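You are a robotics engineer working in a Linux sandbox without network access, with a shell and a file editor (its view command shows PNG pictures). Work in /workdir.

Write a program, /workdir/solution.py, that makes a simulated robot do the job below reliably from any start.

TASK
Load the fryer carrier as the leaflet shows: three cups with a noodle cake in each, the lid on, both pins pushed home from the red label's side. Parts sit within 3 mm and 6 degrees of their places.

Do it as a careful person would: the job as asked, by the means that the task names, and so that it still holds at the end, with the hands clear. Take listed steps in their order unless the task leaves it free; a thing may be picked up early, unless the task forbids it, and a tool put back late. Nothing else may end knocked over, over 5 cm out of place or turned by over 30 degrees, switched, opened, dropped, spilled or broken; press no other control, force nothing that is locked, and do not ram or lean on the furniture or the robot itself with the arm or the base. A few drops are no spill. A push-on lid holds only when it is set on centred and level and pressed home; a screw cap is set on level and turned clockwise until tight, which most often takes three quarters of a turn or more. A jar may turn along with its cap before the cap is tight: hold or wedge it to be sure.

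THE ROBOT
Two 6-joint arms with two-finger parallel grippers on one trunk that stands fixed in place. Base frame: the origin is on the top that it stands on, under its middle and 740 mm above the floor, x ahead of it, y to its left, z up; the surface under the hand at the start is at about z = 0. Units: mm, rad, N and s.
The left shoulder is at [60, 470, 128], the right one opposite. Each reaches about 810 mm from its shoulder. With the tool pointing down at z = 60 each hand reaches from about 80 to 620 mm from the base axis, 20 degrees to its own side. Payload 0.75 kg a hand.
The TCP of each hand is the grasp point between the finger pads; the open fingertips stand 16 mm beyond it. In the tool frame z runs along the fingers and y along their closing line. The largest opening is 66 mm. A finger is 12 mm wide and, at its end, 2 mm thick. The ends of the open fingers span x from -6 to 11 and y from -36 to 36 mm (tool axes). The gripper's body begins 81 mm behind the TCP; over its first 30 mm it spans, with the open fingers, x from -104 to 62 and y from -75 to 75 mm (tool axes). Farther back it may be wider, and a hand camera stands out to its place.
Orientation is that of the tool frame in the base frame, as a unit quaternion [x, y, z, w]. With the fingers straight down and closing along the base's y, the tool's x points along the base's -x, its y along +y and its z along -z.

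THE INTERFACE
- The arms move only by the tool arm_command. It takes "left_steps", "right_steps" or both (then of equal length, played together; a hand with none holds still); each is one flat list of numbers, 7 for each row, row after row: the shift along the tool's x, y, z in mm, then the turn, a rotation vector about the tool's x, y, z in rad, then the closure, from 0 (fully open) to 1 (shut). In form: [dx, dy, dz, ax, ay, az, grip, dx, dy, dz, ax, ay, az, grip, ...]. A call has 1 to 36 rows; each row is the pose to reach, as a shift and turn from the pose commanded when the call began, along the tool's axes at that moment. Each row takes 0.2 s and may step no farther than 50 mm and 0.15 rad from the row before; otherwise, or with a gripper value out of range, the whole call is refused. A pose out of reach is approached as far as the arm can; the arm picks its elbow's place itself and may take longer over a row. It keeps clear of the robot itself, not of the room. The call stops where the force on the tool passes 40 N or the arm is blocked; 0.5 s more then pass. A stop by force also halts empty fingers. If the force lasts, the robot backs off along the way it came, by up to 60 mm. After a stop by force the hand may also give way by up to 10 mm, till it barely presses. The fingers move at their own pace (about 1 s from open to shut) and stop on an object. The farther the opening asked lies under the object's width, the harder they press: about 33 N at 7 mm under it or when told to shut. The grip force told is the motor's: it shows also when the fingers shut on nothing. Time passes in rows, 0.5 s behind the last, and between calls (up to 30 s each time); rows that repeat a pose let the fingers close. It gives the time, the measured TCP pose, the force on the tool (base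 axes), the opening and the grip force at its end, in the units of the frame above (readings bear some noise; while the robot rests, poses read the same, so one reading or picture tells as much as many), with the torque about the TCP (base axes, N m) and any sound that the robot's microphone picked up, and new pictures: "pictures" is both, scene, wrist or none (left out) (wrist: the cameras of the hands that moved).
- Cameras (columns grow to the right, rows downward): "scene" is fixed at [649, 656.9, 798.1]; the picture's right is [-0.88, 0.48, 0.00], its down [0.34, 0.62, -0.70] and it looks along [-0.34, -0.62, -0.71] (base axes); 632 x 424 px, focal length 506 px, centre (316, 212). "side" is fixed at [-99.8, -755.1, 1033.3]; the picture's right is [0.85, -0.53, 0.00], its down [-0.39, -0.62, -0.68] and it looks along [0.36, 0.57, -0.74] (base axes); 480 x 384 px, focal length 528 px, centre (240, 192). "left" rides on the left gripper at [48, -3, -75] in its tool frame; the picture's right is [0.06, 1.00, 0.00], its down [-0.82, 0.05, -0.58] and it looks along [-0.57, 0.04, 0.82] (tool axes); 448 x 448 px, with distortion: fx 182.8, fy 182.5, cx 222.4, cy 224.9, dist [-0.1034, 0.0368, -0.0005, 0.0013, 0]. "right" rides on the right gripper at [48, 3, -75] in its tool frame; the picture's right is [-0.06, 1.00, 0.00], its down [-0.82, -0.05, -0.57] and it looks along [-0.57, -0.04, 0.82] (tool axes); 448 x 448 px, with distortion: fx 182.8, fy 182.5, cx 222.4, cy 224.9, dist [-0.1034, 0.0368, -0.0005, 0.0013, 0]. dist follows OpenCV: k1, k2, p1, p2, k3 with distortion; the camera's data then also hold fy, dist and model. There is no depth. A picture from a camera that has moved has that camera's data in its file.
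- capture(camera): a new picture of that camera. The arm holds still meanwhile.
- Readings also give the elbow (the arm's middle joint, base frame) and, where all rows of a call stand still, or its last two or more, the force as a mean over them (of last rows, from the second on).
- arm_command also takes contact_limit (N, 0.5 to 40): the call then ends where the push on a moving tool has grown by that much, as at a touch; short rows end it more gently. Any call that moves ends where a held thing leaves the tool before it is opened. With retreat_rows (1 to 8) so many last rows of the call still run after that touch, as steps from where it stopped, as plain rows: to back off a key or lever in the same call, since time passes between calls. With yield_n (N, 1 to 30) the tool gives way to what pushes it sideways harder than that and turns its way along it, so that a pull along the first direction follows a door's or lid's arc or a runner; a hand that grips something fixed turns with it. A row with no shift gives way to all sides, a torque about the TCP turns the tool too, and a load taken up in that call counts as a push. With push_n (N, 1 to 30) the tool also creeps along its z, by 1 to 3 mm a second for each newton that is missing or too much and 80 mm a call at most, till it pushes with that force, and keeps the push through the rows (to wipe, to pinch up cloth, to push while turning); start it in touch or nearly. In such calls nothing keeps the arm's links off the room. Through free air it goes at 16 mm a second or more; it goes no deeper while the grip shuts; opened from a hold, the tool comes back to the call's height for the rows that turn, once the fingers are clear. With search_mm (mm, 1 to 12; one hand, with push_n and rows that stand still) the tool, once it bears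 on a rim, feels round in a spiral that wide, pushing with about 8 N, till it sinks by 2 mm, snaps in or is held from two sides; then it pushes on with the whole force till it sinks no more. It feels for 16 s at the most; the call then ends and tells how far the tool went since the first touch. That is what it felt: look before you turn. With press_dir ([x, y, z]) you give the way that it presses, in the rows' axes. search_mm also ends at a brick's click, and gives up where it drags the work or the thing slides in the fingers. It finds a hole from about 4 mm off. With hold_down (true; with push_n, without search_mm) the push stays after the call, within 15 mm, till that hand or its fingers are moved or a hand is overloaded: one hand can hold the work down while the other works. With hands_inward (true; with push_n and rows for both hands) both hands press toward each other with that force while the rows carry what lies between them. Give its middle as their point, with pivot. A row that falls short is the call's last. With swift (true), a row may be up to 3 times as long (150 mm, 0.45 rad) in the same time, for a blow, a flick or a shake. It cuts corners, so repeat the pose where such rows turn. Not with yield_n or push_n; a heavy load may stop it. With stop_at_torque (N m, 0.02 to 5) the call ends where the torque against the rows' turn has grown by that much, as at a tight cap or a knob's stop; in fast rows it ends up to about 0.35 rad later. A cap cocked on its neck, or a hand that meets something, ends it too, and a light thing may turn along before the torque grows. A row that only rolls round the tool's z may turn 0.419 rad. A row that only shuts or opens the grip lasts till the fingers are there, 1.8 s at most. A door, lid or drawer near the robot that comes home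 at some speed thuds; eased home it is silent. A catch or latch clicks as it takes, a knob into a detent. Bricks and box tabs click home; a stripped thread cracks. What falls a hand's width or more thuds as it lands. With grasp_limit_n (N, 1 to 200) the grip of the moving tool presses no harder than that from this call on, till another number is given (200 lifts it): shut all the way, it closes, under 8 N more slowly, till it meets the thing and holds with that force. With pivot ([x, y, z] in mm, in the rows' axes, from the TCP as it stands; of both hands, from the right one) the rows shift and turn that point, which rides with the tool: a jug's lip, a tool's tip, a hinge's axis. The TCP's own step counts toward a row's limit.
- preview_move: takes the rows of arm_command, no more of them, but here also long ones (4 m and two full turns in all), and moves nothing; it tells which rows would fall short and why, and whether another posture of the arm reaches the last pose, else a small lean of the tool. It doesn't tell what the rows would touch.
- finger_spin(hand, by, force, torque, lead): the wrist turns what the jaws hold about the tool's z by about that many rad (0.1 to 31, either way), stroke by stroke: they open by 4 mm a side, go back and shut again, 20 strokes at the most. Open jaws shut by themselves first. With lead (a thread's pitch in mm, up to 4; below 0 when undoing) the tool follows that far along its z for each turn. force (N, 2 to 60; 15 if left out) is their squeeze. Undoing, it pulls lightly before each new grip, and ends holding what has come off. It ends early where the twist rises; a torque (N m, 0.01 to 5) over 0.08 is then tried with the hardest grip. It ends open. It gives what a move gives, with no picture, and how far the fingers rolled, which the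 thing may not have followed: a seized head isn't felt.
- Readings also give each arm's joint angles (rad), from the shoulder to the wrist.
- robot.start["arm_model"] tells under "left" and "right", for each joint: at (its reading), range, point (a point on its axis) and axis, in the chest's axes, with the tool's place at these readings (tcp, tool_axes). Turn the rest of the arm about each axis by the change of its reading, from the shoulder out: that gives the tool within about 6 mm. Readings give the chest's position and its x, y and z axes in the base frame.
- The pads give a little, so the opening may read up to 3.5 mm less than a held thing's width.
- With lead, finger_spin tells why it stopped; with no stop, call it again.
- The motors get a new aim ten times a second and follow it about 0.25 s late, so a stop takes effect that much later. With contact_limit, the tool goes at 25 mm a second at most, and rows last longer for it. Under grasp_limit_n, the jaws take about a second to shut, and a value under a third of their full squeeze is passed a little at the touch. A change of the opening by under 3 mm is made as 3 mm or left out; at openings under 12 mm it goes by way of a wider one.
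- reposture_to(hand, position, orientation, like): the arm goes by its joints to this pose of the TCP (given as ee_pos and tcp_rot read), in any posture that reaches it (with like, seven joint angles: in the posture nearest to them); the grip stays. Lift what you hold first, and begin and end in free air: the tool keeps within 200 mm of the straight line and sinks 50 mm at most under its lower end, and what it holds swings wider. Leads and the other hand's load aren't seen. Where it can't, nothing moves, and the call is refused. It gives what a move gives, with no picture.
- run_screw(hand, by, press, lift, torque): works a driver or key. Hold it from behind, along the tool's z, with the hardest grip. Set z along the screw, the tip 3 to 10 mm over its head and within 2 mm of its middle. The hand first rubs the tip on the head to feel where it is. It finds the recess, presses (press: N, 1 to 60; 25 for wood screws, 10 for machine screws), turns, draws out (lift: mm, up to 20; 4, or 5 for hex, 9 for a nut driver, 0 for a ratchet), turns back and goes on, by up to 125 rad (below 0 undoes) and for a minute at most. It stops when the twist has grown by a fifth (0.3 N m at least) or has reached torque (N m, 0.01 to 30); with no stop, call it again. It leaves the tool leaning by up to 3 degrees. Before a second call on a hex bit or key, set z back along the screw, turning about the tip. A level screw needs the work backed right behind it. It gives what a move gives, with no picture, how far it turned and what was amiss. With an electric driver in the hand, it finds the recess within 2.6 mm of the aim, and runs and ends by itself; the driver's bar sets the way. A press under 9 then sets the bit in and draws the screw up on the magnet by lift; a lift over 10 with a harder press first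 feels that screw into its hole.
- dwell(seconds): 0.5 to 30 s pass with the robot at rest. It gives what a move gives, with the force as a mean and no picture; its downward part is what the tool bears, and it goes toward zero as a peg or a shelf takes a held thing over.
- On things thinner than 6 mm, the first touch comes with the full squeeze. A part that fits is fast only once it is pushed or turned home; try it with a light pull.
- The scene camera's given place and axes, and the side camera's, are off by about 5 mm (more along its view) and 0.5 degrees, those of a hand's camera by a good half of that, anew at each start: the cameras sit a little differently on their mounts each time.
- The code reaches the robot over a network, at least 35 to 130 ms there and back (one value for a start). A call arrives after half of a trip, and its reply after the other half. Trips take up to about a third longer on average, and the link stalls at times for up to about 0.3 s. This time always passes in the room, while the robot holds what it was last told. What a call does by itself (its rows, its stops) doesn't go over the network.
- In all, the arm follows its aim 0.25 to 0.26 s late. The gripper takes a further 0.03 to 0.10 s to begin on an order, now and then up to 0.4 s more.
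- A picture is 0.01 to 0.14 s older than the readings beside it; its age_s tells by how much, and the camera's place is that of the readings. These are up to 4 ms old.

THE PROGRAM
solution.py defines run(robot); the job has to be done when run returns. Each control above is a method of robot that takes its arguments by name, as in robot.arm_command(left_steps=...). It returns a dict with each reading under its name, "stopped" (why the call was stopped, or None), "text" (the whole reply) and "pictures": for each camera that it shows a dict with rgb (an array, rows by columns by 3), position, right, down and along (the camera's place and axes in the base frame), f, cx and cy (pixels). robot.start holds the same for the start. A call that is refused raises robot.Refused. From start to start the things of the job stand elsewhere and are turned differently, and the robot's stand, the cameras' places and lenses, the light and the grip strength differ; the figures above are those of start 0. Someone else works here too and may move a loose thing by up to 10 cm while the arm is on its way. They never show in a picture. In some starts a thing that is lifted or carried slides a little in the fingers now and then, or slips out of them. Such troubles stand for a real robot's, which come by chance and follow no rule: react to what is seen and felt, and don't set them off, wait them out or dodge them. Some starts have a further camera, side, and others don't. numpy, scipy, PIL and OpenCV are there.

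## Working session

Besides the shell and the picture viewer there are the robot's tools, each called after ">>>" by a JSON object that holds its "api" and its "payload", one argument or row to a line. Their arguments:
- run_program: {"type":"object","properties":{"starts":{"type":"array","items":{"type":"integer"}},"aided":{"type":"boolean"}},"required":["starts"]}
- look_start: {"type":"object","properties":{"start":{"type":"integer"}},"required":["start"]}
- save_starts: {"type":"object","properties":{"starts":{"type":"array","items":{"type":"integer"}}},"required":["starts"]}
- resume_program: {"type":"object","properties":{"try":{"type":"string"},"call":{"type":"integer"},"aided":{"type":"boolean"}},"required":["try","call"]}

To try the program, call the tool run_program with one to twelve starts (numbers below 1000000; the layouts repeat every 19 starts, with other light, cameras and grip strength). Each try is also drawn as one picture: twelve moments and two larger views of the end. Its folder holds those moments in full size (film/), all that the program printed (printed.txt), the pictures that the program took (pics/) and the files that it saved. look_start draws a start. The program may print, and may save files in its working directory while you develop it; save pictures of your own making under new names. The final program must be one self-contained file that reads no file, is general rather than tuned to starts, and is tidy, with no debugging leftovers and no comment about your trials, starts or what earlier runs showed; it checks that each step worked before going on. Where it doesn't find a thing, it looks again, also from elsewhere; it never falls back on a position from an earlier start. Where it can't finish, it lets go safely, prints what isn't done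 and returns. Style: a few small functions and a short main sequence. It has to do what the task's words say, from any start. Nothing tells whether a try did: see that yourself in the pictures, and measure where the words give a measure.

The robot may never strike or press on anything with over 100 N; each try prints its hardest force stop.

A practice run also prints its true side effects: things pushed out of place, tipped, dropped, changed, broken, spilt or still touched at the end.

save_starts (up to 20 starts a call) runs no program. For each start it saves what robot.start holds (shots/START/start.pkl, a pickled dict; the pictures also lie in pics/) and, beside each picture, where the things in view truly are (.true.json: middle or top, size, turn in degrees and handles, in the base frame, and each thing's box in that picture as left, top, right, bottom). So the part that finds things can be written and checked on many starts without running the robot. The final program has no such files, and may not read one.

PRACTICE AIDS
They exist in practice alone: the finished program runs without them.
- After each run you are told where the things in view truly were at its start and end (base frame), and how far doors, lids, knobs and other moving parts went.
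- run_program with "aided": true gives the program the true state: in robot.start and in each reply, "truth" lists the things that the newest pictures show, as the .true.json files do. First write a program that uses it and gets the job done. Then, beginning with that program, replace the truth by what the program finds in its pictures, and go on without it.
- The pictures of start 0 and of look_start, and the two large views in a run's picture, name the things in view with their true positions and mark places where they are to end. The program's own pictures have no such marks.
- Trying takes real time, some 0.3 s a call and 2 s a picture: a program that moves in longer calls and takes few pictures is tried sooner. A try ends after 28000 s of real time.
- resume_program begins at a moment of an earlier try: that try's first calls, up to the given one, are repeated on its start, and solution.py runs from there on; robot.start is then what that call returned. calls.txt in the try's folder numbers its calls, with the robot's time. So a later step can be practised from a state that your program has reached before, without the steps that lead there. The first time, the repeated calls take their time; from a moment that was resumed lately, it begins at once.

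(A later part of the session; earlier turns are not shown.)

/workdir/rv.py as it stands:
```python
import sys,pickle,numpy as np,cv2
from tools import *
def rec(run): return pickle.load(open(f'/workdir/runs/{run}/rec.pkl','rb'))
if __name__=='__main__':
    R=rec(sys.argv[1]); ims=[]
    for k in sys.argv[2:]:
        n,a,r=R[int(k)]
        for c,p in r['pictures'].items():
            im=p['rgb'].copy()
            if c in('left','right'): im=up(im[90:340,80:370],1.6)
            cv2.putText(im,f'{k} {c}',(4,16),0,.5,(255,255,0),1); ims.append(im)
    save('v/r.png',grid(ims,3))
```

```bash
cd /workdir && cat src/p8_job.py
```

```text
# ---------------------------------------------------------------- the steps of the job

MIDDLE = (280, 0)
SHIFTS = [35 * np.array((np.cos(angle), np.sin(angle), 0)) for angle in np.arange(8) * np.pi / 4]


def pin_seat(y, depth=SHANK, roll=0):
    return frame((depth - 8 - PIN_TIP, y, HOLE), (roll, 0, 0))


def depth_of(seat):
    return seat[0, 3] + 8 + PIN_TIP


def seated(cell, kind, y):
    return next((thing for thing in cell.known(kind)
                 if thing.holder is cell.carrier and abs(thing.seat[1, 3] - y) < 20), None)


def is_in_place(cell, view, thing):
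    """Whether the view shows a part at its seat; of a pin, it is noted how deep it is in."""
    if thing.kind is CAKE:
        return yellow_share(view, thing) > 0.5
    if thing.kind is PIN:
        pose, fit = cell.measure(view, thing, thing.pose(), spread((8, 1, 1), (12, 2, 2)))
        if fit:
            thing.seat[0, 3] = (inv(cell.carrier.pose()) @ pose)[0, 3]
        return fit and yellow_share(view, thing, 0, 5) > 0.6
    pose, fit = cell.measure(view, thing, thing.pose(), spread(1.5, 1.5))
    off = step_of(inv(thing.pose()) @ pose)
    return fit and norm(off[:2]) < 5 and abs(off[2]) < 7 and norm(off[3:5]) < 0.1


def sits_at(cell, arm, thing, seat):
    """The view that shows a part at its seat in the carrier, or None. An arm that is given looks at once."""
    thing.attach(cell.carrier, seat)
    at_once, arm = [None] * bool(arm), arm or cell.nearest_arm(thing.pose())
    for _ in itertools.chain(at_once, visit(cell, arm, thing)):
        if is_in_place(cell, view := look(cell, arm, cell.carrier), thing):
            return view
    thing.lose()
    return None


def easiest(cell, pose, grips, gap, ignore=()):
    """Of some grips on a thing at this pose, the one that an arm takes best: its effort, the arm and the grip."""
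    return cheapest((effort(cell, arm, pose @ grip, gap, ignore), arm, grip) for arm in cell.arms for grip in grips)


def approach(cell, arm, thing, grip, opening):
    """Bring the fingers close over a grip on a thing; returns where that grip is then seen to be."""
    cell.go_above(arm, thing.pose() @ grip)
    arm.set_fingers(opening)
    look(cell, arm, thing)
    arm.slide(raised(thing.pose() @ grip, 30), 15)
    look(cell, arm, thing)
    arm.settle(raised(thing.pose() @ grip, 20), (1, 1, 2))
    return thing.pose() @ grip


def close_on(cell, arm, thing, grip, opening, closing=0):
    """Bring the open fingers down to a grip on a thing, and close them."""
    pose = approach(cell, arm, thing, grip, opening)
    lower(arm, raised(pose, 1), 1.5)
    arm.settle(pose, (1.5, 1.5, 0.9), 5)
    arm.set_fingers(closing)
    arm.send([np.zeros(6)] * 3)
    thing.loosen(4, 2)


def draw(cell, arm, thing, grip, shift):
    """Slide a thing along the table."""
    close_on(cell, arm, thing, grip, 40)
    arm.slide(frame(shift) @ arm.pose(), 4)
    thing.put(frame(shift) @ thing.spot(), 6, 4)
    arm.set_fingers(40)
    arm.rise(arm.pose()[2, 3] + 65)
    look(cell, arm, thing)


def coax_in(cell, cake, view):
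    """While a cake is seen caught on its cup's rim, centre it between the fingers from one side after another."""
    headings = [0, np.pi / 2, np.pi / 4, 3 * np.pi / 4]
    while yellow_share(view, cake, RIM - CAKE_SEAT, 27) > 0.16:
        if not headings:
            raise Setback("the cake is caught on the rim")
        over_rim = flat(0, cake.seat[1, 3], RIM + 10, headings.pop())
        grips = [over_rim @ hand_down((0, 0, 0), heading + aside, pitch) @ inv(PINCH)
                 for heading in (0, np.pi) for aside in (0, -0.3, 0.3) for pitch in PITCHES]
        cost, arm, grip = easiest(cell, cell.carrier.pose(), grips, OPEN)
        if cost < np.inf:
            close_on(cell, arm, cell.carrier, grip, OPEN, 46)
            arm.set_fingers(OPEN)
            arm.rise(arm.pose()[2, 3] + 65)
            view = look(cell, arm, cell.carrier)
    return view


def off_centre(cell, view, cup):
    """Where the cake lies in the cup's frame, from matching a bright disc to what the rim leaves to be seen."""
    local = inv(view.camera()) @ cell.measure(view, cup, cup.pose(), spread(1, 0.2))[0]
    eye, grid = inv(local)[:3, 3], np.mgrid[-30:30.1:0.5, -30:30.1:0.5, 38:39][..., 0].T
    bright = view.colour("yellow") * view.lab(view.gains)[..., 0] ** 2
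    top = cv2.remap(bright, np.float32(view.project(carry(local, grid))), None, cv2.INTER_CUBIC)
    at_rim = grid + (eye - grid) * (CUP_HEIGHT - grid[..., 2:]) / (eye - grid)[..., 2:]
    shown, radius = norm(at_rim[..., :2], axis=2) < 24.7, norm(grid[..., :2], axis=2)
    slopes = zip(np.gradient(cv2.GaussianBlur(top, (0, 0), 1.4)), np.gradient(np.tanh((22.25 - radius) / 0.7)))
    match = sum(cv2.filter2D(seen * shown, -1, disc) for seen, disc in slopes)
    return grid[radius < 3.3][match[radius < 3.3].argmax()] * (1, 1, 0)


def drag_cake(cell, cake, cup, offset):
    """Draw a cake to its cup's middle with a light touch on its top; returns a new view of it."""
    grips = [hand_down(carry(cake.seat, (0, 0, CAKE_HEIGHT - 2.5)) + offset, heading, pitch) @ inv(TIPS)
             for heading in np.arange(12) * np.pi / 6 for pitch in PITCHES]
    cost, arm, grip = easiest(cell, cell.carrier.pose(), grips, 20, [cup, cake])
    if cost == np.inf:
        raise Setback("the cake's top is out of reach")
    pose = approach(cell, arm, cell.carrier, grip, 20)
    lower(arm, raised(pose, 5), 1)
    arm.slide(pose, 1.5)
    arm.slide(frame(-1.45 * cell.carrier.pose()[:3, :3] @ offset) @ arm.pose(), 0.7)
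    arm.rise(pose[2, 3] + 75, 8)
    arm.set_fingers(OPEN)
    return look(cell, arm, cell.carrier)


def centre_cake(cell, y, view):
    """The fingers don't fit into the cup, so a cake falls the last bit and may land on the rim or by the wall."""
    cake, cup = seated(cell, CAKE, y), seated(cell, CUP, y)
    view = coax_in(cell, cake, view)
    for allowed in (1.2, 1.45, 1.7, 2, 2.4, 2.4):
        offset = cup.seat[:3, :3] @ off_centre(cell, view, cup)
        if norm(offset) < allowed:
            return
        view = drag_cake(cell, cake, cup, offset)
    print("Not done: centring a cake in its cup")


def bring(cell, kind, seat):
    """Bring a cup, a cake or the lid to its seat and let go of it; returns the arm and the part."""
    lowest = cell.carrier.pose() @ raised(seat, 25 * (kind is CAKE))
    arm = fetch(cell, kind, functools.partial(ways_to, cell, Thing(Belief(), kind), lowest)).arm
    thing, entry = arm.load, GRASPS[kind].entry
    turn = best_turn(cell, arm, thing, lowest, inv(thing.seat))[1]

    def goal(above=0, aside=0):
        return cell.carrier.pose() @ flat(aside, 0, above) @ seat @ turn @ inv(thing.seat)

    cell.go_above(arm, goal(0, -70 * (kind is LID)))
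    look(cell, arm, cell.carrier)
    if kind is LID:  # It hides the carrier once it is over it.
        arm.slide(goal(max(entry + 10, arm.pose()[2, 3] - goal()[2, 3] - 15)), 15)
        arm.slide(goal(entry + 10), 15)
        check_load(cell, arm, cell.capture(arm))
    else:
        arm.slide(goal(entry + 10), 15)
        look(cell, arm, cell.carrier)
    arm.settle(goal(entry), (0.8, 0.8, 2.5), 10)
    cell.carrier.loosen(1, 0.5)
    if kind is CAKE:
        release = goal(RIM + 5 - carry(goal(), hand_points(GRASPS[CAKE].closing))[:, 2].min())
        arrived = lower(arm, release, 3) and arm.settle(release, (1.2, 1.2, 2), 5)
        arrived = arrived or norm(gap_between(release, arm.pose())[:3]) < 3
    else:
        if all(feel_in(arm, goal(above)) for above in range(entry - 13, 0, -11)):
            lower(arm, goal(-1), 3)
        check_load(cell, arm, cell.capture(arm))
        arrived = (inv(cell.carrier.pose()) @ thing.pose())[2, 3] < seat[2, 3] + 4
    if not arrived:
        raise Setback(f"the {kind.name} doesn't go in")
    thing.attach(cell.carrier, seat @ turn)
    let_go(arm)
    return arm, thing


def set_in(cell, kind, y, height):
    """Fill a seat, unless a part that got away already sits in it."""
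    seat = flat(0, y, height)
    stray = seated(cell, kind, y) or next(iter(cell.missing(kind)), None)
    view = stray and sits_at(cell, None, stray, seat)
    view = view or sits_at(cell, *bring(cell, kind, seat), seat)
    if not view:
        raise Setback(f"the {kind.name} doesn't sit in its place")
    if kind is CAKE:
        centre_cake(cell, y, view)


def braces(cell, arm, y):
    """Ways to press the shut fingers on the lid, the nearer to the post the better: cost, pose and hull."""
    options = []
    points = [(0, along, RIM + (31 if abs(along) < 28 else 4)) for along in (-75, -42, -15, 15, 42, 75)]
    for point, heading, pitch in itertools.product(points, np.arange(12) * np.pi / 6, (0.2, 0.45, 0.65, 0.85)):
        grip = hand_down(point, heading, pitch) @ inv(TIPS)
        cost = effort(cell, arm, cell.carrier.pose() @ raised(grip, 8), 0) + ((point[1] - y) / 68) ** 2
        if cost < np.inf and (joints := arm.solve(cell.carrier.pose() @ grip)) is not None:
            options.append((cost, grip, arm.hull(joints, 0)))
    return sorted(options, key=lambda option: option[0])


def ways_to_post(cell, y, holds):
    """Ways to feed a pin into the post while the other hand holds the carrier down."""
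    ways, braces_of, gap = [], functools.cache(lambda arm: braces(cell, arm, y)), GRASPS[PIN].opening
    for (arm, grip), roll in itertools.product(holds, (0, -0.25, 0.25)):
        poses = [cell.carrier.pose() @ raised(pin_seat(y, depth, roll), up) @ grip
                 for depth, up in ((20, 0), (-12, 0), (-12, 70))]
        cost = max(effort(cell, arm, pose, gap, cell.known(PIN)) for pose in poses)
        cost += 6 * abs(roll) + 3 * (grip[0, 0] > 0)
        if cost < np.inf:
            hull, best = np.vstack([arm.hull(arm.solve(pose), gap) for pose in poses]), (np.inf,)
            for more, hold, other_hull in braces_of(cell.other(arm)):
                room = room_between(hull, other_hull) if more < best[0] else 0
                best = cheapest([best, (more + 10 / room if room > 1 else np.inf, hold)])
            ways += [Way(cost + best[0], arm, grip, roll=roll, brace=best[1])] if best[0] < np.inf else []
    return ways


def brace(cell, arm, grip):
    """Hold the carrier down with the shut fingers on the lid, pressing a little inward so that they don't creep out."""
    cell.go_above(arm, cell.carrier.pose() @ grip)
    look(cell, arm, cell.carrier)
    arm.set_fingers(0, 10)
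    pose = cell.carrier.pose() @ grip
    arm.slide(raised(pose, 45), 15)
    arm.settle(raised(pose, 35), (3, 3, 5))
    arm.bracing = True
    lower(arm, pose, 2)
    press = carry(flat(0, 0, 0, arm.bearing(pose[:3, 3])), (-0.33, 0, -0.94)) @ arm.pose()[:3, :3]
    arm.send([np.zeros(6)] * 10, push_n=25, hold_down=True, press_dir=press.tolist())
    cell.carrier.loosen(6, 1.5)


def unbrace(arm):
    if arm.bracing:
        arm.bracing = False
        arm.rise(CRUISE - 10)
        arm.set_fingers(OPEN)


def touch_hole(arm, goal):
    """Bring the pin's tip to the mouth of its hole; where it drifts on the last bit, allow for that and try again."""
    tip, aside = carry(arm.load.seat, (PIN_TIP, 0, 0)), np.zeros(3)
    for _ in range(4):
        arm.settle(goal(-2.5), (1.2, 1.2, 0.8), 6, tip)
        arm.slide(frame(aside) @ goal(0.3), 3)
        miss, along = carry(goal(0), tip) - carry(arm.pose(), tip), arm.load.pose()[:3, 0]
        miss -= miss @ along * along
        if norm(miss) < 1.1:
            break
        aside += 0.5 * miss


def feed_pin(cell, way, y, lift):
    """Push the pin at its hole for as long as it advances, giving way up and down; returns how deep it got.

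    Its tip is aimed higher by lift, and then also tilted up, as a pin that droops in the fingers needs.
    """
    arm, seat, depths, tip = way.arm, way.arm.load.seat, [], flat(PIN_TIP, 0)
    tilt = tip @ frame(turn=(0, -0.016 * max(lift, 0), 0)) @ inv(tip)

    def goal(depth):
        return cell.carrier.pose() @ raised(pin_seat(y, depth, way.roll), lift) @ tilt @ inv(seat)

    def reached():
        return depth_of(inv(cell.carrier.pose()) @ arm.pose() @ seat)

    touch_hole(arm, goal)
    while True:
        for _ in range(2):
            arm.slide(goal(reached() + 3), 3)
        upward = cell.reply[arm.side + "_force"][2]
        lift += 0.3 * (np.clip(upward, -9, 9) - np.clip(upward, -4, 4))
        look(cell, arm, cell.carrier)
        depths.append(reached())
        if any(norm(step_of(grip @ arm.load.seat)[3:]) > 0.25 for grip in (inv(seat), way.grip)):
            raise Setback("the pin has turned in the fingers")
        missed = len(depths) > 1 and depths[-1] < 1.5
        if missed or depths[-1] > 18 or len(depths) > 3 and depths[-1] < depths[-4] + 2.5:
            return depths[-1]


def look_across(cell, arm):
    """Measure with the other hand's camera whether the held pin droops, which its own camera tells badly."""
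    view, pin = cell.capture(cell.other(arm)), arm.load
    if shown_length(view, pin) > 40 and cell.observe(view, cell.carrier, 1, 0.5):
        pose, fit = cell.measure(view, pin, pin.pose(), spread((1.5, 0.4, 2.5), (2, 5, 0.5)))
        if fit and 0.025 < (pin.pose() - pose)[2, 0] < 0.15:
            pin.seat = inv(arm.pose()) @ pose


def draw_back(cell, arm):
    depth = depth_of(inv(cell.carrier.pose()) @ arm.pose() @ arm.grasped)
    arm.settle(flat(*cell.carrier.pose()[:2, 0] * -max(1.5 * depth + 9, 1)) @ arm.pose(), 2.5, 5)


def insert_pin(cell, way, y):
    """Put the pin so far into its post that the gripper can span its head and the post."""
    arm = way.arm

    def before_hole(distance):
        return cell.carrier.pose() @ pin_seat(y, -distance, way.roll) @ inv(arm.load.seat)

    cell.go_above(arm, before_hole(12))
    look(cell, arm, cell.carrier)
    arm.slide(raised(before_hole(12), 12), 15)
    arm.slide(before_hole(9), 3)
    braced = cell.other(arm).pose()
    for lift in (0, 2, -2, 4, 1, -4, 6):
        look(cell, arm, cell.carrier)
        look_across(cell, arm)
        try:
            depth = feed_pin(cell, way, y, lift)
        except Setback:
            draw_back(cell, arm)
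            raise
        if depth > 15:
            arm.load.attach(cell.carrier, pin_seat(y, depth, way.roll))
            return let_go(arm)
        draw_back(cell, arm)
        if cell.other(arm).pose()[2, 3] < braced[2, 3] - 10:
            raise Setback("the hand that holds the carrier down has slid off")
    raise Setback("the pin doesn't go in")


def pull_pin(cell, pin, y):
    """Take out a pin that is not far enough in to be squeezed home, and lay it down."""
    ways = ways_to_post(cell, y, holds_on(cell, PIN))
    if not ways:
        raise Setback("a pin is out of reach")
    way = cheapest(ways)
    brace(cell, cell.other(way.arm), way.brace)
    close_on(cell, way.arm, cell.carrier, pin_seat(y, depth_of(pin.seat), way.roll) @ way.grip, GRASPS[PIN].opening)
    way.arm.load, way.arm.grasped = pin, inv(way.grip)
    pin.attach(way.arm, way.arm.grasped)
    draw_back(cell, way.arm)
    cell.park(way.arm)
    unbrace(cell.other(way.arm))
    empty_hand(cell, way.arm)


def end_grips(skew=0):
    """Grips that close along a pin, with the fingertips just over its shank."""
    return [frame(turn=(roll, 0, 0)) @ frame(turn=(0, skew, 0)) @ hand_down((0, 0, 3), heading) @ frame((-3.5, 0, -16))
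            for roll in np.linspace(-0.75, 0.75, 11) for heading in (-np.pi / 2, np.pi / 2)]


def plan_squeeze(cell, y, depth):
    """The arm and its grip on the carrier with one finger on the pin's head and one behind the post."""
    middle = flat(8 - (16 + PIN_HEAD + PIN_TIP - depth) / 2, y, HOLE)
    return easiest(cell, cell.carrier.pose(), [middle @ grip for grip in end_grips(-0.11)], OPEN, cell.known(PIN))


def squeeze_pin(cell, pin, y):
    """Push the pin home; the fingers' gap and a picture tell that it is."""
    cost, arm, grip = plan_squeeze(cell, y, depth_of(pin.seat))
    if cost == np.inf:
        raise Setback("a pin is out of reach")
    close_on(cell, arm, cell.carrier, grip, OPEN)
    gap = arm.gap
    arm.set_fingers(min(gap + 12, OPEN))
    arm.rise(arm.pose()[2, 3] + 45, 8)
    if not (sits_at(cell, arm, pin, pin_seat(y)) and 38 < gap < 41.5 and depth_of(pin.seat) > SHANK - 2):
        raise Setback("the pin is not home")


def pin_effort(cell, posts, shift):
    """How awkward the worst of these posts, or of the loose pins, would be with the carrier shifted."""
    cell.belief.state[cell.carrier.slot] += shift
    pose, cost, holds = cell.carrier.pose(), np.inf, holds_on(cell, PIN)
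    if not any(shift) or cell.room_for(CARRIER, pose, [cell.carrier]) > 8:
        costs = [plan_pick(cell, pin, pin.pose(), [Way(0, *hold) for hold in holds]).cost for pin in cell.loose(PIN)]
        for y in posts:
            feeding = 0 if seated(cell, PIN, y) else cheapest(ways_to_post(cell, y, holds))[0]
            costs.append(feeding + plan_squeeze(cell, y, 20)[0])
        cost = min(max(costs), 100 + norm(pose[:2, 3] - MIDDLE))
    cell.belief.state[cell.carrier.slot] -= shift
    return cost


def ease_carrier(cell, posts):
    """Where a post can't be worked on well, draw the carrier a little way by the lid's knob."""
    cost, lid = pin_effort(cell, posts, np.zeros(3)), seated(cell, LID, 0)
    if cost < (100 if cell.carrier_drawn else 15):
        return
    eased, shift = cheapest((pin_effort(cell, posts, shift), shift) for shift in SHIFTS)
    if eased + 2 < cost:
        ways = ways_to(cell, lid, raised(frame(shift) @ lid.pose(), 10), holds_on(cell, LID))
        plan = plan_pick(cell, lid, lid.pose(), ways)
        if not plan.way:
            raise Setback("the carrier can't be drawn nearer")
        draw(cell, plan.way.arm, cell.carrier, lid.seat @ plan.grip, shift)
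        cell.carrier_drawn = True


def ease_pin(cell, pin):
    """Where the fingers have no room beside a loose pin, draw it into the open by the ends of its head."""
    pose, ways = pin.pose(), [Way(0, *hold) for hold in holds_on(cell, PIN)]
    cost, room, options = plan_pick(cell, pin, pose, ways).cost, min(cell.room_for(PIN, pose, [pin]), 5), []
    for shift in SHIFTS * bool(cost > 20):
        if all(cell.room_for(PIN, frame(share * shift) @ pose, [pin]) > room for share in (0.3, 0.6, 1)):
            drawing, arm, grip = easiest(cell, pose, end_grips(), 40, [pin])
            drawing = max(drawing, effort(cell, arm, frame(shift) @ pose @ grip, 40, [pin]))
            options.append((drawing + plan_pick(cell, pin, frame(shift) @ pose, ways).cost, arm, pin, grip, shift))
    if cheapest(options)[0] < cost:
        draw(cell, *cheapest(options)[1:])


def lock(cell, y):
    for arm in cell.arms:
        empty_hand(cell, arm)
    if cell.missing(PIN) and not seated(cell, PIN, y):
        sits_at(cell, None, cell.missing(PIN)[0], pin_seat(y, 24))
    if seated(cell, PIN, y) and depth_of(seated(cell, PIN, y).seat) < 14:
        pull_pin(cell, seated(cell, PIN, y), y)
    for pin in cell.loose(PIN):
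        stand_up(cell, pin)
        ease_pin(cell, pin)
    ease_carrier(cell, [post for post in POSTS if post >= y])
    if not seated(cell, PIN, y):
        way = fetch(cell, PIN, functools.partial(ways_to_post, cell, y))
        brace(cell, cell.other(way.arm), way.brace)
        insert_pin(cell, way, y)
        cell.park(way.arm)
        unbrace(cell.other(way.arm))
    squeeze_pin(cell, seated(cell, PIN, y), y)


def get_ready(cell):
    """Find everything, and calibrate both arms on the carrier."""
    for thing in cell.things:
        thing.lose()
    views = search(cell, [], (CARRIER,))
    identify(cell, views, (LEAFLET,))
    for arm in cell.arms:
        calibrate(cell, arm)
    identify(cell, views, (LEAFLET, DISH))
    search(cell, views, PARTS)


def clear_hand(cell, arm):
    """Lift the hand clear, letting go of anything but a load that it holds well."""
    unbrace(arm)
    for height, wider in ((0, 15), (CRUISE + 40, OPEN)):
        arm.rise(height)
        if arm.load and not is_holding(arm, cell.capture(arm)):
            arm.load.lose(dropped=True)
            arm.load = None
        if not arm.load and arm.gap < OPEN - 5:
            arm.set_fingers(min(arm.gap + wider, OPEN))


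def recover(cell):
    """Get the hands clear and look for whatever has been lost."""
    cell.moved_last.troubled.append(cell.moved_last.joints)
    for arm in sorted(cell.arms, key=lambda arm: arm.bracing):
        arm.setbacks += 1
        clear_hand(cell, arm)
    search(cell, [cell.capture(arm) for arm in cell.arms], PARTS)


def withdraw(cell):
    for arm in cell.arms:
        empty_hand(cell, arm)
        cell.park(arm)


def works(cell, step, *arguments):
    try:
        step(cell, *arguments)
    except (Setback, cell.robot.Refused, np.linalg.LinAlgError) as trouble:
        print("Setback:", trouble)
        return False
    return True


def attempt(cell, step, *arguments):
    """Try a step until it works, recovering in between; False if it never does."""
    for _ in range(7):
        if works(cell, step, *arguments):
            return True
        if not any(works(cell, recover) for _ in range(3)):
            break
    return False


def run(robot):
    cell = Cell(robot)
    for arm in cell.arms:
        find_fingers(cell, arm, View(robot.start["pictures"][arm.side], arm))
    steps = [("finding the parts", get_ready),
             *[(f"cup {k}", set_in, CUP, y, FLOOR) for k, y in enumerate(WELLS, 1)],
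             *[(f"cake {k}", set_in, CAKE, y, CAKE_SEAT) for k, y in enumerate(WELLS, 1)],
             ("lid", set_in, LID, 0, RIM),
             *[(f"pin {k}", lock, y) for k, y in enumerate(POSTS, 1)]]
    while steps and attempt(cell, *steps[0][1:]):
        print("Done:", steps.pop(0)[0])
    if steps:
        print("Not done:", ", ".join(step[0] for step in steps))
    attempt(cell, withdraw)
```

View /workdir/runs/083_start241/film.png

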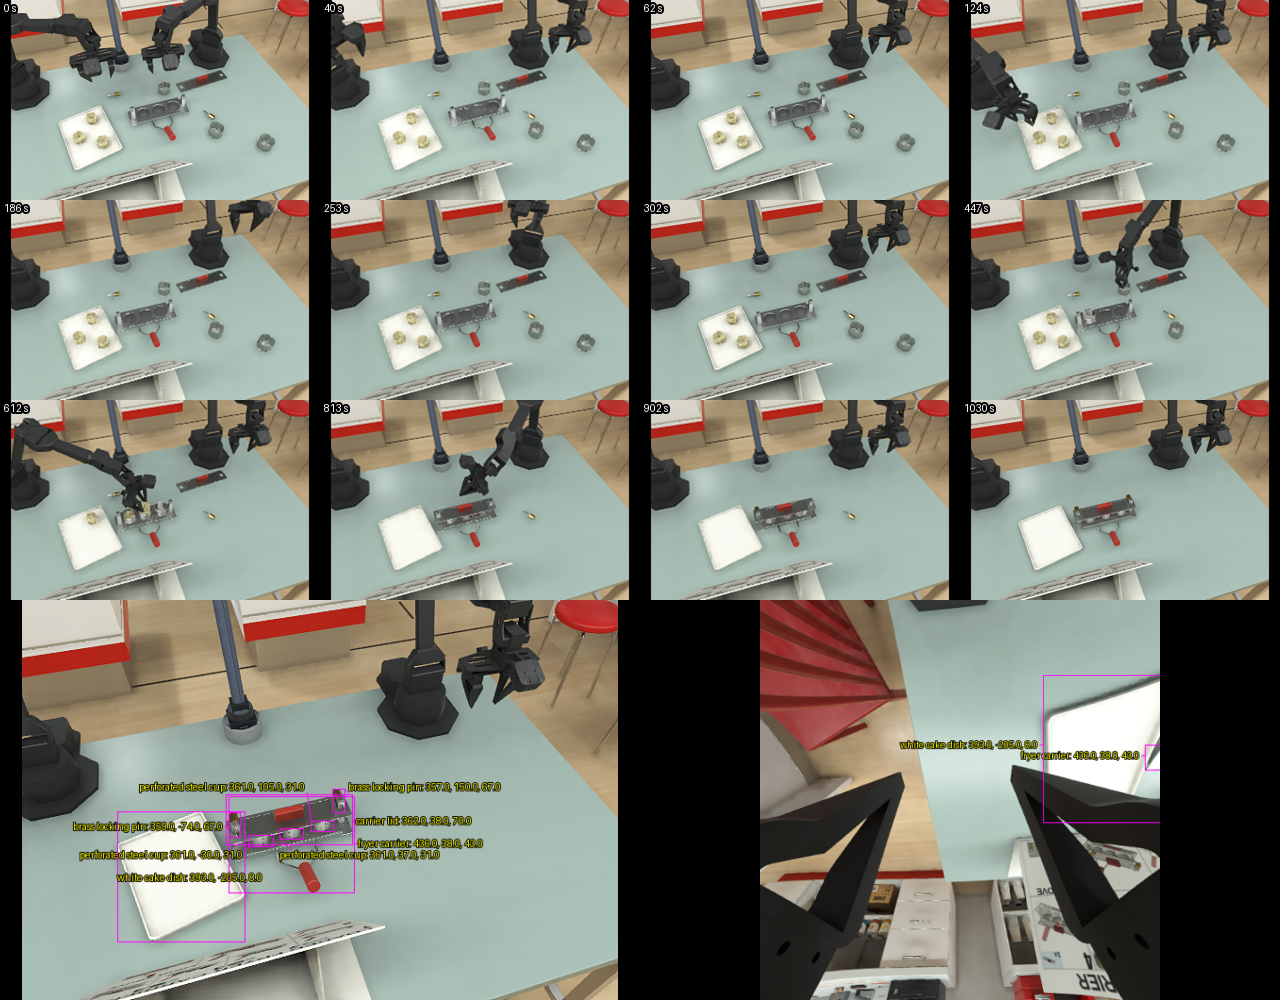

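View /workdir/runs/083_start249/film.png

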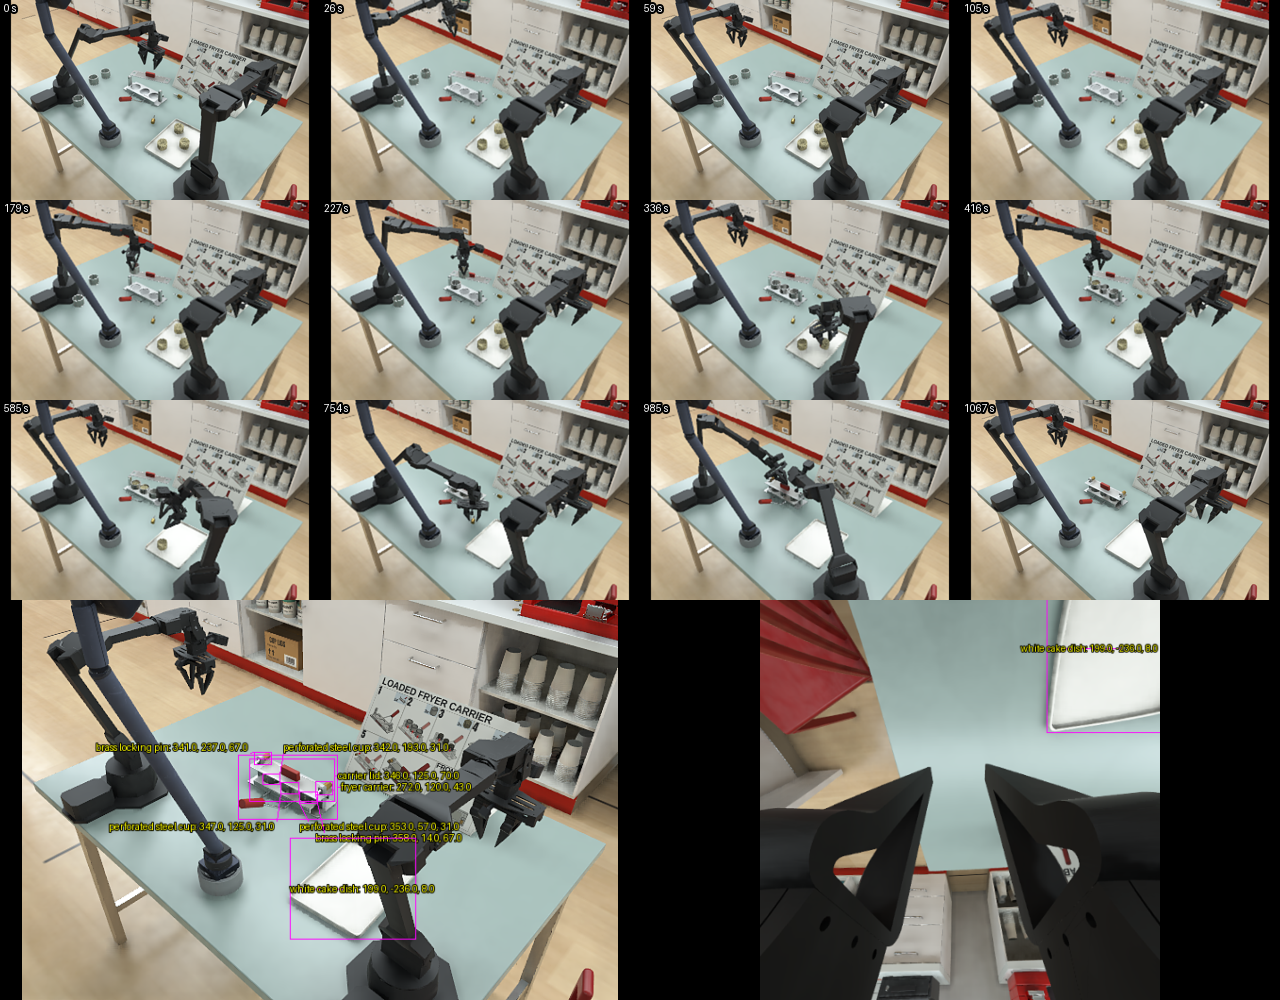

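```bash
cd /workdir && cat fv.py; cat runs/083_start242/printed.txt | head -20; sed -n 185,300p runs/083_start242/calls.txt | awk '{printf "%s:%s:%s ", $1,$2,substr($4,1,3)}'; echo; ls runs/083_start242/pics | grep png | tr '\n' ' ' | cut -c1-3000
```

```text
# fv.py RUN:k ... full pictures
import sys
from rv import *
ims=[]; C={}
for a in sys.argv[1:]:
    if ':' in a: run,a=a.split(':')
    R=C.setdefault(run,None) or rec(run); C[run]=R
    for c,p in (R[int(a)][2].get('pictures') or {}).items():
        im=cv2.resize(p['rgb'],(448,448)).copy(); cv2.putText(im,f'{a} {c}',(4,16),0,.5,(255,255,0),1); ims.append(im)
save('/workdir/v/r.png',grid(ims,3))
Done: finding the parts
Done: cup 1
Done: cup 2
Done: cup 3
Done: cake 1
Done: cake 2
Setback: the left arm stopped in row 5 (left hand): the held thing left the tool; the commanded pose is now the measured one
Done: cake 3
Done: lid
Done: pin 1
Done: pin 2
185:351.2:arm 186:355.8:arm 187:362.0:arm 188:363.4:arm 189:363.4:cap 190:365.2:arm 191:365.2:cap 192:366.6:arm 193:368.1:arm 194:369.3:arm 195:371.0:arm 196:371.2:cap 197:373.3:arm 198:374.7:arm 199:379.9:arm 200:380.0:cap 201:382.2:arm 202:382.3:cap 203:383.6:arm 204:384.6:arm 205:385.8:arm 206:386.9:arm 207:388.9:arm 208:390.7:arm 209:390.7:cap 210:416.0:arm 211:420.6:arm 212:421.9:arm 213:421.9:cap 214:423.9:arm 215:423.9:cap 216:425.3:arm 217:426.8:arm 218:428.0:arm 219:429.7:arm 220:429.8:cap 221:431.9:arm 222:433.4:arm 223:438.0:arm 224:440.2:arm 225:440.2:cap 226:442.0:arm 227:443.1:arm 228:445.3:arm 229:447.1:arm 230:448.6:arm 231:454.2:arm 232:460.0:arm 233:461.4:arm 234:461.4:cap 235:463.4:arm 236:463.4:cap 237:464.7:arm 238:466.3:arm 239:467.4:arm 240:469.2:arm 241:469.2:cap 242:471.4:arm 243:473.6:arm 244:473.6:cap 245:476.0:arm 246:477.6:arm 247:479.6:arm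 248:479.7:cap 249:479.7:cap 250:486.1:arm 251:493.7:arm 252:493.7:cap 253:494.7:arm 254:497.9:arm 255:497.9:cap 256:498.9:arm 257:502.4:arm 258:502.5:cap 259:506.1:arm 260:506.1:cap 261:509.3:arm 262:509.4:cap 263:520.9:arm 264:525.9:arm 265:526.1:cap 266:529.2:arm 267:529.3:cap 268:532.9:arm 269:532.9:cap 270:536.5:arm 271:536.6:cap 272:539.8:arm 273:539.8:cap 274:552.4:arm 275:555.4:arm 276:560.8:arm 277:562.2:arm 278:562.2:cap 279:564.1:arm 280:564.2:cap 281:565.5:arm 282:567.1:arm 283:568.2:arm 284:570.0:arm 285:570.1:cap 286:572.2:arm 287:573.9:arm 288:576.7:arm 289:576.7:cap 290:578.7:arm 291:578.8:cap 292:580.3:arm 293:581.5:arm 294:582.6:arm 295:583.6:arm 296:584.6:arm 297:587.1:arm 298:588.9:arm 299:589.0:cap 300:590.3:arm 
000_left.png 000_right.png 000_scene.png 000_side.png 004_left.png 006_left.png 009_left.png 011_left.png 014_left.png 016_left.png 018_left.png 021_left.png 024_right.png 027_right.png 030_right.png 032_right.png 035_right.png 037_right.png 040_right.png 042_right.png 045_scene.png 046_side.png 049_left.png 051_left.png 055_left.png 058_left.png 060_left.png 064_right.png 067_right.png 071_right.png 073_right.png 076_right.png 081_left.png 083_left.png 089_left.png 094_left.png 096_left.png 106_left.png 109_left.png 115_left.png 117_left.png 123_left.png 129_left.png 131_left.png 139_left.png 143_left.png 147_left.png 149_left.png 155_left.png 159_left.png 162_left.png 167_left.png 170_left.png 176_right.png 178_right.png 183_right.png 188_right.png 190_right.png 196_right.png 202_left.png 204_left.png 214_left.png 220_right.png 222_right.png 227_right.png 231_right.png 234_right.png 241_right.png 246_right.png 248_right.png 253_right.png 259_right.png 269_left.png 271_left.png 276_left.png 279_left.png 283_left.png 284_right.png 288_right.png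 291_right.png 294_right.png 296_right.png 298_right.png 302_right.png 304_right.png 306_right.png 308_right.png 310_right.png 316_left.png 318_left.png 323_left.png 327_left.png 329_left.png 338_left.png 342_left.png 344_left.png 349_left.png 355_left.png 358_left.png 363_left.png 366_left.png 372_right.png 374_right.png 380_right.png 385_left.png 395_right.png 398_right.png 399_left.png 404_right.png 407_right.png 410_right.png 413_right.png 416_right.png 420_right.png 430_right.png 432_right.png 445_right.png 451_left.png 453_left.png 459_left.png 466_right.png 474_left.png 477_left.png 478_right.png 499_left.png 502_left.png 505_left.png 508_left.png 519_left.png 521_left.png 531_left.png 
```

```bash
cd /workdir && ls src && cat src/p7*.py
```

```text
p0_geometry.py
p1_shapes.py
p2_view.py
p3_belief.py
p4_arm.py
p5_cell.py
p6_search.py
p7_moves.py
p8_job.py
# ---------------------------------------------------------------- choosing grasps

# Height and heading of the pinch on the part, the least and the most gap of fingers that hold it, the openings
# asked for around it and on it, the force limit, and the height over its seat at which the part is lined up.
Grasp = collections.namedtuple("Grasp", "height heading least most opening closing force entry")
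GRASPS = {CUP: Grasp(33, 0, 49, 60, OPEN, 0, 22, 20), CAKE: Grasp(27, 0, 35, 44.3, OPEN, 43, 200, 46),
          LID: Grasp(17, np.pi / 2, 10, 21, 40, 0, 200, 31), PIN: Grasp(1.5, 0, 12, 23, 31, 0, 200, 0)}
PINCH, TIPS = frame((2.5, 0, 10)), frame(FINGER[1] * (1, 0, 1))
PITCHES = (0.05, 0.25, 0.45, 0.62, 0.78, 0.9)
# A way to have a part at its goal, and a plan to pick a part up for that way.
Way = collections.namedtuple("Way", "cost arm grip spot tilt roll brace", defaults=(None, 0, 0, None))
Plan = collections.namedtuple("Plan", "cost way thing grip")


def grip_on(kind, pitch, reverse=False):
    """The tool's pose in the part's frame."""
    return hand_down((0, 0, GRASPS[kind].height), GRASPS[kind].heading + np.pi * reverse, pitch) @ inv(PINCH)


def cramp(arm, pose, hull):
    """How much the hand crowds the foot and the shoulder of its own arm."""
    foot = distance_to(hull, drum(108, 0, 98, *arm.shoulder[:2])).min()
    shoulder = norm((carry(pose, [(0, 50, -100), (0, -50, -100)]) - arm.shoulder)[:, :2], axis=1).min()
    return max(10 - foot, 0) / 3 + max(148 - shoulder, 0) / 2


def effort(cell, arm, pose, gap, ignore=(), lean=False):
    """How awkward a pose of the hand is; infinite where it can't be taken. With lean it may be tilted to reach."""
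    stretch = arm.stretch(pose)
    joints = arm.solve(pose) if 150 < stretch < STRETCH + (70 if lean else -5) and pose[2, 2] < -0.5 else None
    if joints is None or joints[4] < 0.2 or arm.solve(raised(pose, CRUISE - pose[2, 3]), joints) is None:
        return np.inf
    hull = arm.hull(joints, gap)
    room = min(cell.clearance(hull, ignore), carry(pose, HAND_BODY)[:, 2].min())
    if room < 1:
        return np.inf
    reach = max(stretch - 520, 0) / 30 + max(stretch - STRETCH, 0) / 4
    wrist = abs(joints[3]) + 4 * max(0.6 - joints[4], 0) + (joints[5] / 2.7) ** 6
    doubt = sum(2 * np.exp(-norm(joints - posture) ** 2 / 0.25) for posture in arm.troubled)
    return 10 / room + cramp(arm, pose, hull) + reach + wrist + doubt + np.arccos(-pose[2, 2])


def best_turn(cell, arm, thing, pose, grip, lean=False):
    """The easiest way to have the part at a pose with this grip: its effort, and the part's turn about its axis."""
    turns = [flat(0, 0, 0, 2 * np.pi * k / thing.kind.turns) for k in range(thing.kind.turns)]
    if lean and thing.kind is PIN:
        rolls = np.arange(1, 8) * np.pi / 4 if thing.tilt else (-0.2, -0.1, 0.1, 0.2)
        turns += [frame(turn=(roll, 0, 0)) for roll in rolls]
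    gap, skew = GRASPS[thing.kind].opening, 0 if thing.tilt else 25
    return cheapest((effort(cell, arm, pose @ turn @ grip, gap, [thing], lean) + skew * abs(turn[2, 1]), turn)
                    for turn in turns)


def holds_on(cell, kind, pitches=PITCHES):
    """Each arm with each grip that it may take on a part."""
    pitches = (-0.45, -0.25) * (kind is PIN) + tuple(pitches)
    return [(arm, grip_on(kind, pitch, reverse)) for arm in cell.arms for pitch in pitches
            for reverse in {False, kind is PIN}]


def ways_to(cell, thing, spot, holds, tilt=0):
    pose = spot @ thing.kind.resting(tilt)
    ways = [Way(best_turn(cell, arm, thing, pose, grip)[0], arm, grip, spot, tilt) for arm, grip in holds]
    return [way for way in ways if way.cost < np.inf]


def plan_pick(cell, thing, pose, ways):
    best = Plan(np.inf, None, thing, None)
    for way in sorted(ways, key=lambda way: way.cost):
        if way.cost < best.cost:
            cost, turn = best_turn(cell, way.arm, thing, pose, way.grip, lean=True)
            best = cheapest([best, Plan(way.cost + cost, way, thing, turn @ way.grip)])
    return best


def free_spots(cell, thing):
    """Bare places for the part, first those that both arms reach best."""
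    places = sorted(itertools.product(range(70, 500, 30), range(-300, 301, 30)),
                    key=lambda place: max(norm(place - arm.shoulder[:2]) for arm in cell.arms))
    for place, yaw in itertools.product(places, thing.kind.yaws(0, np.pi / 4)):
        if cell.room_for(thing.kind, flat(*place, 0, yaw), [thing]) > 25:
            yield flat(*place, 0, yaw)


def plan_relay(cell, things, ways):
    """The pick that brings a part to a spot from which it can go one of the ways; its cost is that of both moves."""
    options, kind = [], things[0].kind
    for spot in itertools.islice(free_spots(cell, things[0]), 400):
        onward = plan_pick(cell, things[0], spot @ kind.resting(), ways).cost
        if onward < np.inf:
            there = ways_to(cell, things[0], spot, holds_on(cell, kind))
            plan = cheapest(plan_pick(cell, thing, thing.pose(), there) for thing in things)
            options.append(plan._replace(cost=plan.cost + onward))
        if len(options) >= 16:
            break
    return cheapest(options)


def plan_turn(cell, thing):
    """The pick that sets a tipped part upright or, where there is none, lays it so that there is."""
    holds = holds_on(cell, thing.kind, np.outer((1, -1), (0.62, 0.72, 0.85, 0.95, LYING, 2.2, 2.5)).ravel())
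    spots = list(itertools.islice(free_spots(cell, thing), 0, 40, 10))
    upright, lying = [way for spot in spots for way in ways_to(cell, thing, spot, holds)], []
    plan = plan_pick(cell, thing, thing.pose(), upright)
    for spot, yaw in itertools.product(spots if plan.cost > 8 else (), thing.kind.yaws(LYING, np.pi / 3)):
        spot = spot @ flat(0, 0, 0, yaw)
        onward = plan_pick(cell, thing, spot @ thing.kind.resting(LYING), upright).cost
        if onward < 8:
            lying += [way._replace(cost=way.cost + onward) for way in ways_to(cell, thing, spot, holds, LYING)]
    return cheapest([plan, plan_pick(cell, thing, thing.pose(), lying)])


# ---------------------------------------------------------------- handling

def yellow_share(view, thing, height=CAKE_HEIGHT, radius=12):
    """How yellow the view is along a ring round a thing's upright."""
    ring = carry(inv(view.camera()) @ thing.pose(), circle(np.array((0, 0, height)), radius)[:, :3])
    shown = view.shows(ring)
    return view.colour("yellow")[view.cells(ring[shown])].mean() if shown.mean() > 0.5 else 0


def is_holding(arm, view):
    """The gap tells, but not of a cake: the fingers are not shut on it, which would crush it."""
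    if arm.load.kind is CAKE:
        return yellow_share(view, arm.load, CAKE_HEIGHT / 2) > 0.5
    return GRASPS[arm.load.kind].least < arm.gap < GRASPS[arm.load.kind].most


def check_load(cell, arm, view, play=(0.4, 0.4, 0.4), sliding=3, turning=15):
    """Measure how the part sits in the fingers: as grasped or slid down, unless a turn fits clearly better."""
    thing, guess = arm.load, arm.pose() @ arm.grasped
    pinch, down = inv(arm.grasped) @ PINCH, np.r_[guess[2, :3], 0, 0, 0]
    slid = moved_spread(pinch, spread(play, (1, 0.7, 1))) + sliding ** 2 * np.outer(down, down)
    pose, fit = cell.measure(view, thing, guess, slid)
    other_pose, other = cell.measure(view, thing, guess, moved_spread(pinch, spread((7, 0.4, 7), (1, turning, 1))))
    kept = fit or fit.mostly_hidden
    better = other.score > fit.score + 0.12 and other.on_edges > 0.92 * fit.on_edges
    turned = other and not other.mostly_hidden and (better or not kept)
    if not (kept or turned) or not is_holding(arm, view):
        raise Setback(f"the {thing.kind.name} has slipped")
    thing.seat = inv(arm.pose()) @ (other_pose if turned else pose)
    if turned or not sliding:
        arm.grasped = thing.seat


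def look(cell, arm, thing, shift=4, degrees=2):
    """Check the hand's load and the place of a thing on the table in a new picture."""
    view = cell.capture(arm)
    if arm.load:
        check_load(cell, arm, view)
    fit = cell.observe(view, thing, shift, degrees) if shown_length(view, thing) > 5 else Fit(None)
    if not (fit or fit.mostly_hidden or cell.observe(view, thing, 12, 8)):
        thing.lose()
        raise Setback(f"the {thing.kind.name} is not where it was")
    return view


def lower(arm, pose, within=1.5):
    """Go down to a pose without overshooting it; False if the hand is held up."""
    if arm.pose()[2, 3] > pose[2, 3] + 12:
        arm.slide(raised(pose, 7), 6)
    for _ in range(4):
        arm.slide(pose, 4)
        if not within < arm.pose()[2, 3] - pose[2, 3] < 10:
            break
    return arm.pose()[2, 3] <= pose[2, 3] + within


def pick(cell, plan):
    arm, thing, grasp = plan.way.arm, plan.thing, GRASPS[plan.thing.kind]
    over = carry(thing.pose(), thing.kind.points)[:, 2].max() - (thing.pose() @ plan.grip @ PINCH)[2, 3] + 18
    cell.go_above(arm, thing.pose() @ plan.grip)
    arm.set_fingers(grasp.opening)
    planned = thing.pose()
    look(cell, arm, thing, 6, 4)
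    arm.slide(raised(thing.pose() @ plan.grip, over + 15), 20)
    look(cell, arm, thing)
    pose = thing.pose() @ plan.grip
    moved = norm((thing.pose() - planned)[:3, 3])
    if moved > 15 or moved > 3 and effort(cell, arm, pose, arm.gap, [thing], True) == np.inf:
        raise Setback(f"the {thing.kind.name} needs another grasp")
    arm.settle(raised(pose, over), (1.5, 1.5, 4))
    if not lower(arm, pose, 2):
        raise Setback(f"the hand doesn't get down to the {thing.kind.name}")
    arm.settle(pose, (2, 2, 2), 3)
    arm.set_fingers(grasp.closing, grasp.force)
    if not grasp.least < arm.gap < grasp.most:
        raise Setback(f"the {thing.kind.name} was missed")
    arm.load, arm.grasped = thing, twist(step_of(inv(arm.pose()) @ pose) * (1, 0, 1, 0, 1, 0)) @ inv(plan.way.grip)
    thing.attach(arm, arm.grasped)
    arm.setbacks = 0
    check_load(cell, arm, cell.capture(arm), (1.5, 0.4, 1), 0, 3)
    arm.rise(pose[2, 3] + 40, 8)


def feel_in(arm, pose):
    """Go down to a pose just inside an opening, circling where the part is held up on the rim."""
    for radius in (2, 3.5):
        arm.slide(pose, 3)
        if arm.pose()[2, 3] > pose[2, 3] + 3.5:
            arm.wiggle(radius)
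        if arm.pose()[2, 3] <= pose[2, 3] + 3.5:
            return True
    return False


def let_go(arm):
    grasp = GRASPS[arm.load.kind]
    arm.set_fingers(grasp.opening)
    if grasp.most + 7 < arm.gap < grasp.opening - 5:
        arm.set_fingers(arm.gap - 3)
    arm.load = None
    arm.rise(arm.pose()[2, 3] + 65)


def put_down(cell, arm, spot, tilt=0):
    thing, pose = arm.load, spot @ arm.load.kind.resting(tilt)
    pose = pose @ best_turn(cell, arm, thing, pose, inv(thing.seat))[1]
    cell.go_above(arm, pose @ inv(thing.seat))
    arm.slide(raised(pose @ inv(thing.seat), 30), 15)
    with contextlib.suppress(Setback):
        check_load(cell, arm, cell.capture(arm))
    lower(arm, raised(pose @ inv(thing.seat), -0.5))
    thing.put(spot, 4, 3, tilt)
    let_go(arm)


def move(cell, plan):
    if not plan.way:
        raise Setback(f"no way to move the {plan.thing.kind.name}")
    pick(cell, plan)
    put_down(cell, plan.way.arm, plan.way.spot, plan.way.tilt)


def empty_hand(cell, arm):
    """Set the arm's load down on the nearest bare place."""
    if arm.load:
        spots = sorted(free_spots(cell, arm.load), key=lambda spot: norm((spot - arm.pose())[:2, 3]))
        for tilt, spot in itertools.product((0, LYING), spots):
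            if cheapest(ways_to(cell, arm.load, spot, [(arm, inv(arm.load.seat))], tilt))[0] < 5:
                return put_down(cell, arm, spot, tilt)
        raise Setback(f"no room to set the {arm.load.kind.name} down")


def stand_up(cell, thing):
    """Turn a part that fell until it is seen to be the right way up."""
    for _ in range(4):
        if thing.dropped:
            examine(cell, thing)
        if not thing.found:
            break
        if not thing.tilt:
            thing.dropped = False
            return
        move(cell, plan_turn(cell, thing))
    raise Setback(f"the {thing.kind.name} is not the right way up")


def fetch(cell, kind, ways_for):
    """Get a part into a hand, held for one of the ways that ways_for(holds) gives; returns that way."""
    for arm in cell.arms:
        if arm.load and arm.load.kind is kind and not arm.load.dropped and arm.setbacks < 2:
            if ways := ways_for([(arm, inv(arm.load.seat))]):
                return cheapest(ways)
        empty_hand(cell, arm)
    loose = cell.loose(kind)
    for thing in loose:
        stand_up(cell, thing)
    ways = ways_for(holds_on(cell, kind))
    if not loose or not ways:
        raise Setback(f"the {kind.name}'s place is out of reach" if loose else f"no {kind.name} is found")
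    plan = cheapest(plan_pick(cell, thing, thing.pose(), ways) for thing in loose)
    if plan.cost > cheapest(ways).cost + 4 and (relay := plan_relay(cell, loose, ways))[0] + 1.5 < plan.cost:
        move(cell, relay)
        plan = plan_pick(cell, relay.thing, relay.thing.pose(), ways)
    if not plan.way:
        raise Setback(f"no way to reach the {kind.name}")
    pick(cell, plan)
    return plan.way
```

```bash
cd /workdir && cat > pv.py <<'E'
import sys,glob,cv2,numpy as np
ims=[]
for a in sys.argv[1:]:
    if ':' in a: run,a=a.split(':')
    for f in sorted(glob.glob(f'runs/{run}/pics/{int(a):03d}_*.png')):
        im=cv2.resize(cv2.imread(f),(448,448)); cv2.putText(im,f.split('/')[-1],(4,16),0,.5,(0,255,255),1); ims.append(im)
while len(ims)%3: ims.append(ims[0]*0)
cv2.imwrite('v/r.png',np.vstack([np.hstack(ims[i:i+3]) for i in range(0,len(ims),3)]))
E
python3 pv.py 083_start242:259 271 276 279 283 316; cat runs/083_start242/pics/279_left.json | head -c 600; echo; ls runs/083_start245/pics | grep png | tr '\n' ' ' | sed 's/.png//g' | cut -c400-2000;  sed -n 200,330p runs/083_start245/calls.txt | awk '{printf "%s:%s:%s ", $1,$2,substr($4,1,1)}'
```

```text
{"position": [173.3, 4.5, 232.1], "right": [-0.0691, 0.9973, 0.0261], "down": [0.8081, 0.0406, 0.5876], "along": [0.585, 0.0617, -0.8087], "f": 182.8, "cx": 222.4, "cy": 224.9, "fy": 182.5, "dist": [-0.1034, 0.0368, -0.0005, 0.0013, 0], "model": "radial", "age_s": 0.047}
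eft 122_left 127_left 130_left 135_left 137_left 142_left 147_left 149_left 154_left 158_left 164_right 166_right 171_right 176_right 178_right 187_right 193_left 195_left 204_left 208_left 210_left 219_left 224_right 227_right 232_right 236_right 238_right 247_right 253_left 255_left 269_left 275_right 277_right 282_right 284_right 289_left 290_right 292_right 294_right 297_right 299_right 301_right 305_right 307_right 309_right 311_right 313_right 317_right 319_right 324_right 329_right 339_left 341_left 346_left 350_left 352_left 355_left 356_left 357_right 359_left 361_left 367_left 371_left 373_left 385_left 389_left 391_left 396_left 402_left 405_left 416_left 419_left 424_left 426_left 431_left 436_left 448_right 450_right 455_right 460_left 469_right 472_right 473_left 501_right 505_right 508_right 511_right 522_right 524_right 539_right 544_left 546_left 551_left 556_right 565_left 568_left 569_right 575_left 578_left 581_left 584_left 587_left 598_left 600_left 608_left 
200:380.2:a 201:380.2:c 202:382.5:a 203:384.1:a 204:390.9:a 205:390.9:c 206:393.2:a 207:393.3:c 208:394.8:a 209:395.8:a 210:396.8:a 211:398.0:a 212:399.2:a 213:401.0:a 214:402.8:a 215:402.9:c 216:404.5:a 217:409.9:a 218:414.2:a 219:416.2:a 220:416.3:c 221:418.3:a 222:418.4:c 223:419.7:a 224:420.7:a 225:421.7:a 226:422.7:a 227:423.7:a 228:424.7:a 229:425.7:a 230:426.9:a 231:428.1:a 232:429.7:a 233:431.5:a 234:434.3:a 235:436.3:a 236:436.4:c 237:459.6:a 238:463.8:a 239:467.2:a 240:468.6:a 241:468.7:c 242:470.7:a 243:470.8:c 244:472.1:a 245:473.8:a 246:475.0:a 247:476.8:a 248:476.9:c 249:479.6:a 250:479.7:c 251:481.3:a 252:483.9:a 253:485.5:a 254:485.6:c 255:485.7:c 256:492.0:a 257:492.1:c 258:495.4:a 259:495.5:c 260:496.5:a 261:500.3:a 262:500.4:c 263:504.2:a 264:504.3:c 265:507.6:a 266:507.7:c 267:519.2:a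 268:524.2:a 269:524.3:c 270:527.5:a 271:527.6:c 272:531.5:a 273:531.6:c 274:535.4:a 275:535.5:c 276:538.7:a 277:538.8:c 278:567.5:a 279:568.9:a 280:569.0:c 281:570.9:a 282:571.0:c 283:572.4:a 284:574.0:a 285:575.2:a 286:577.2:a 287:577.3:c 288:579.5:a 289:581.0:a 290:587.5:a 291:589.7:a 292:589.8:c 293:591.6:a 294:592.8:a 295:594.6:a 296:596.4:a 297:597.9:a 298:603.3:a 299:608.8:a 300:610.1:a 301:610.2:c 302:612.2:a 303:612.3:c 304:613.7:a 305:615.3:a 306:616.5:a 307:618.1:a 308:618.2:c 309:620.4:a 310:622.1:a 311:624.7:a 312:624.8:c 313:627.7:a 314:627.8:c 315:630.0:a 316:630.1:c 317:630.2:c 318:630.3:c 319:637.3:a 320:637.4:c 321:639.4:a 322:639.5:c 323:640.9:a 324:642.3:a 325:643.5:a 326:645.1:a 327:646.9:a 328:647.0:c 329:648.6:a 330:651.2:a 
```

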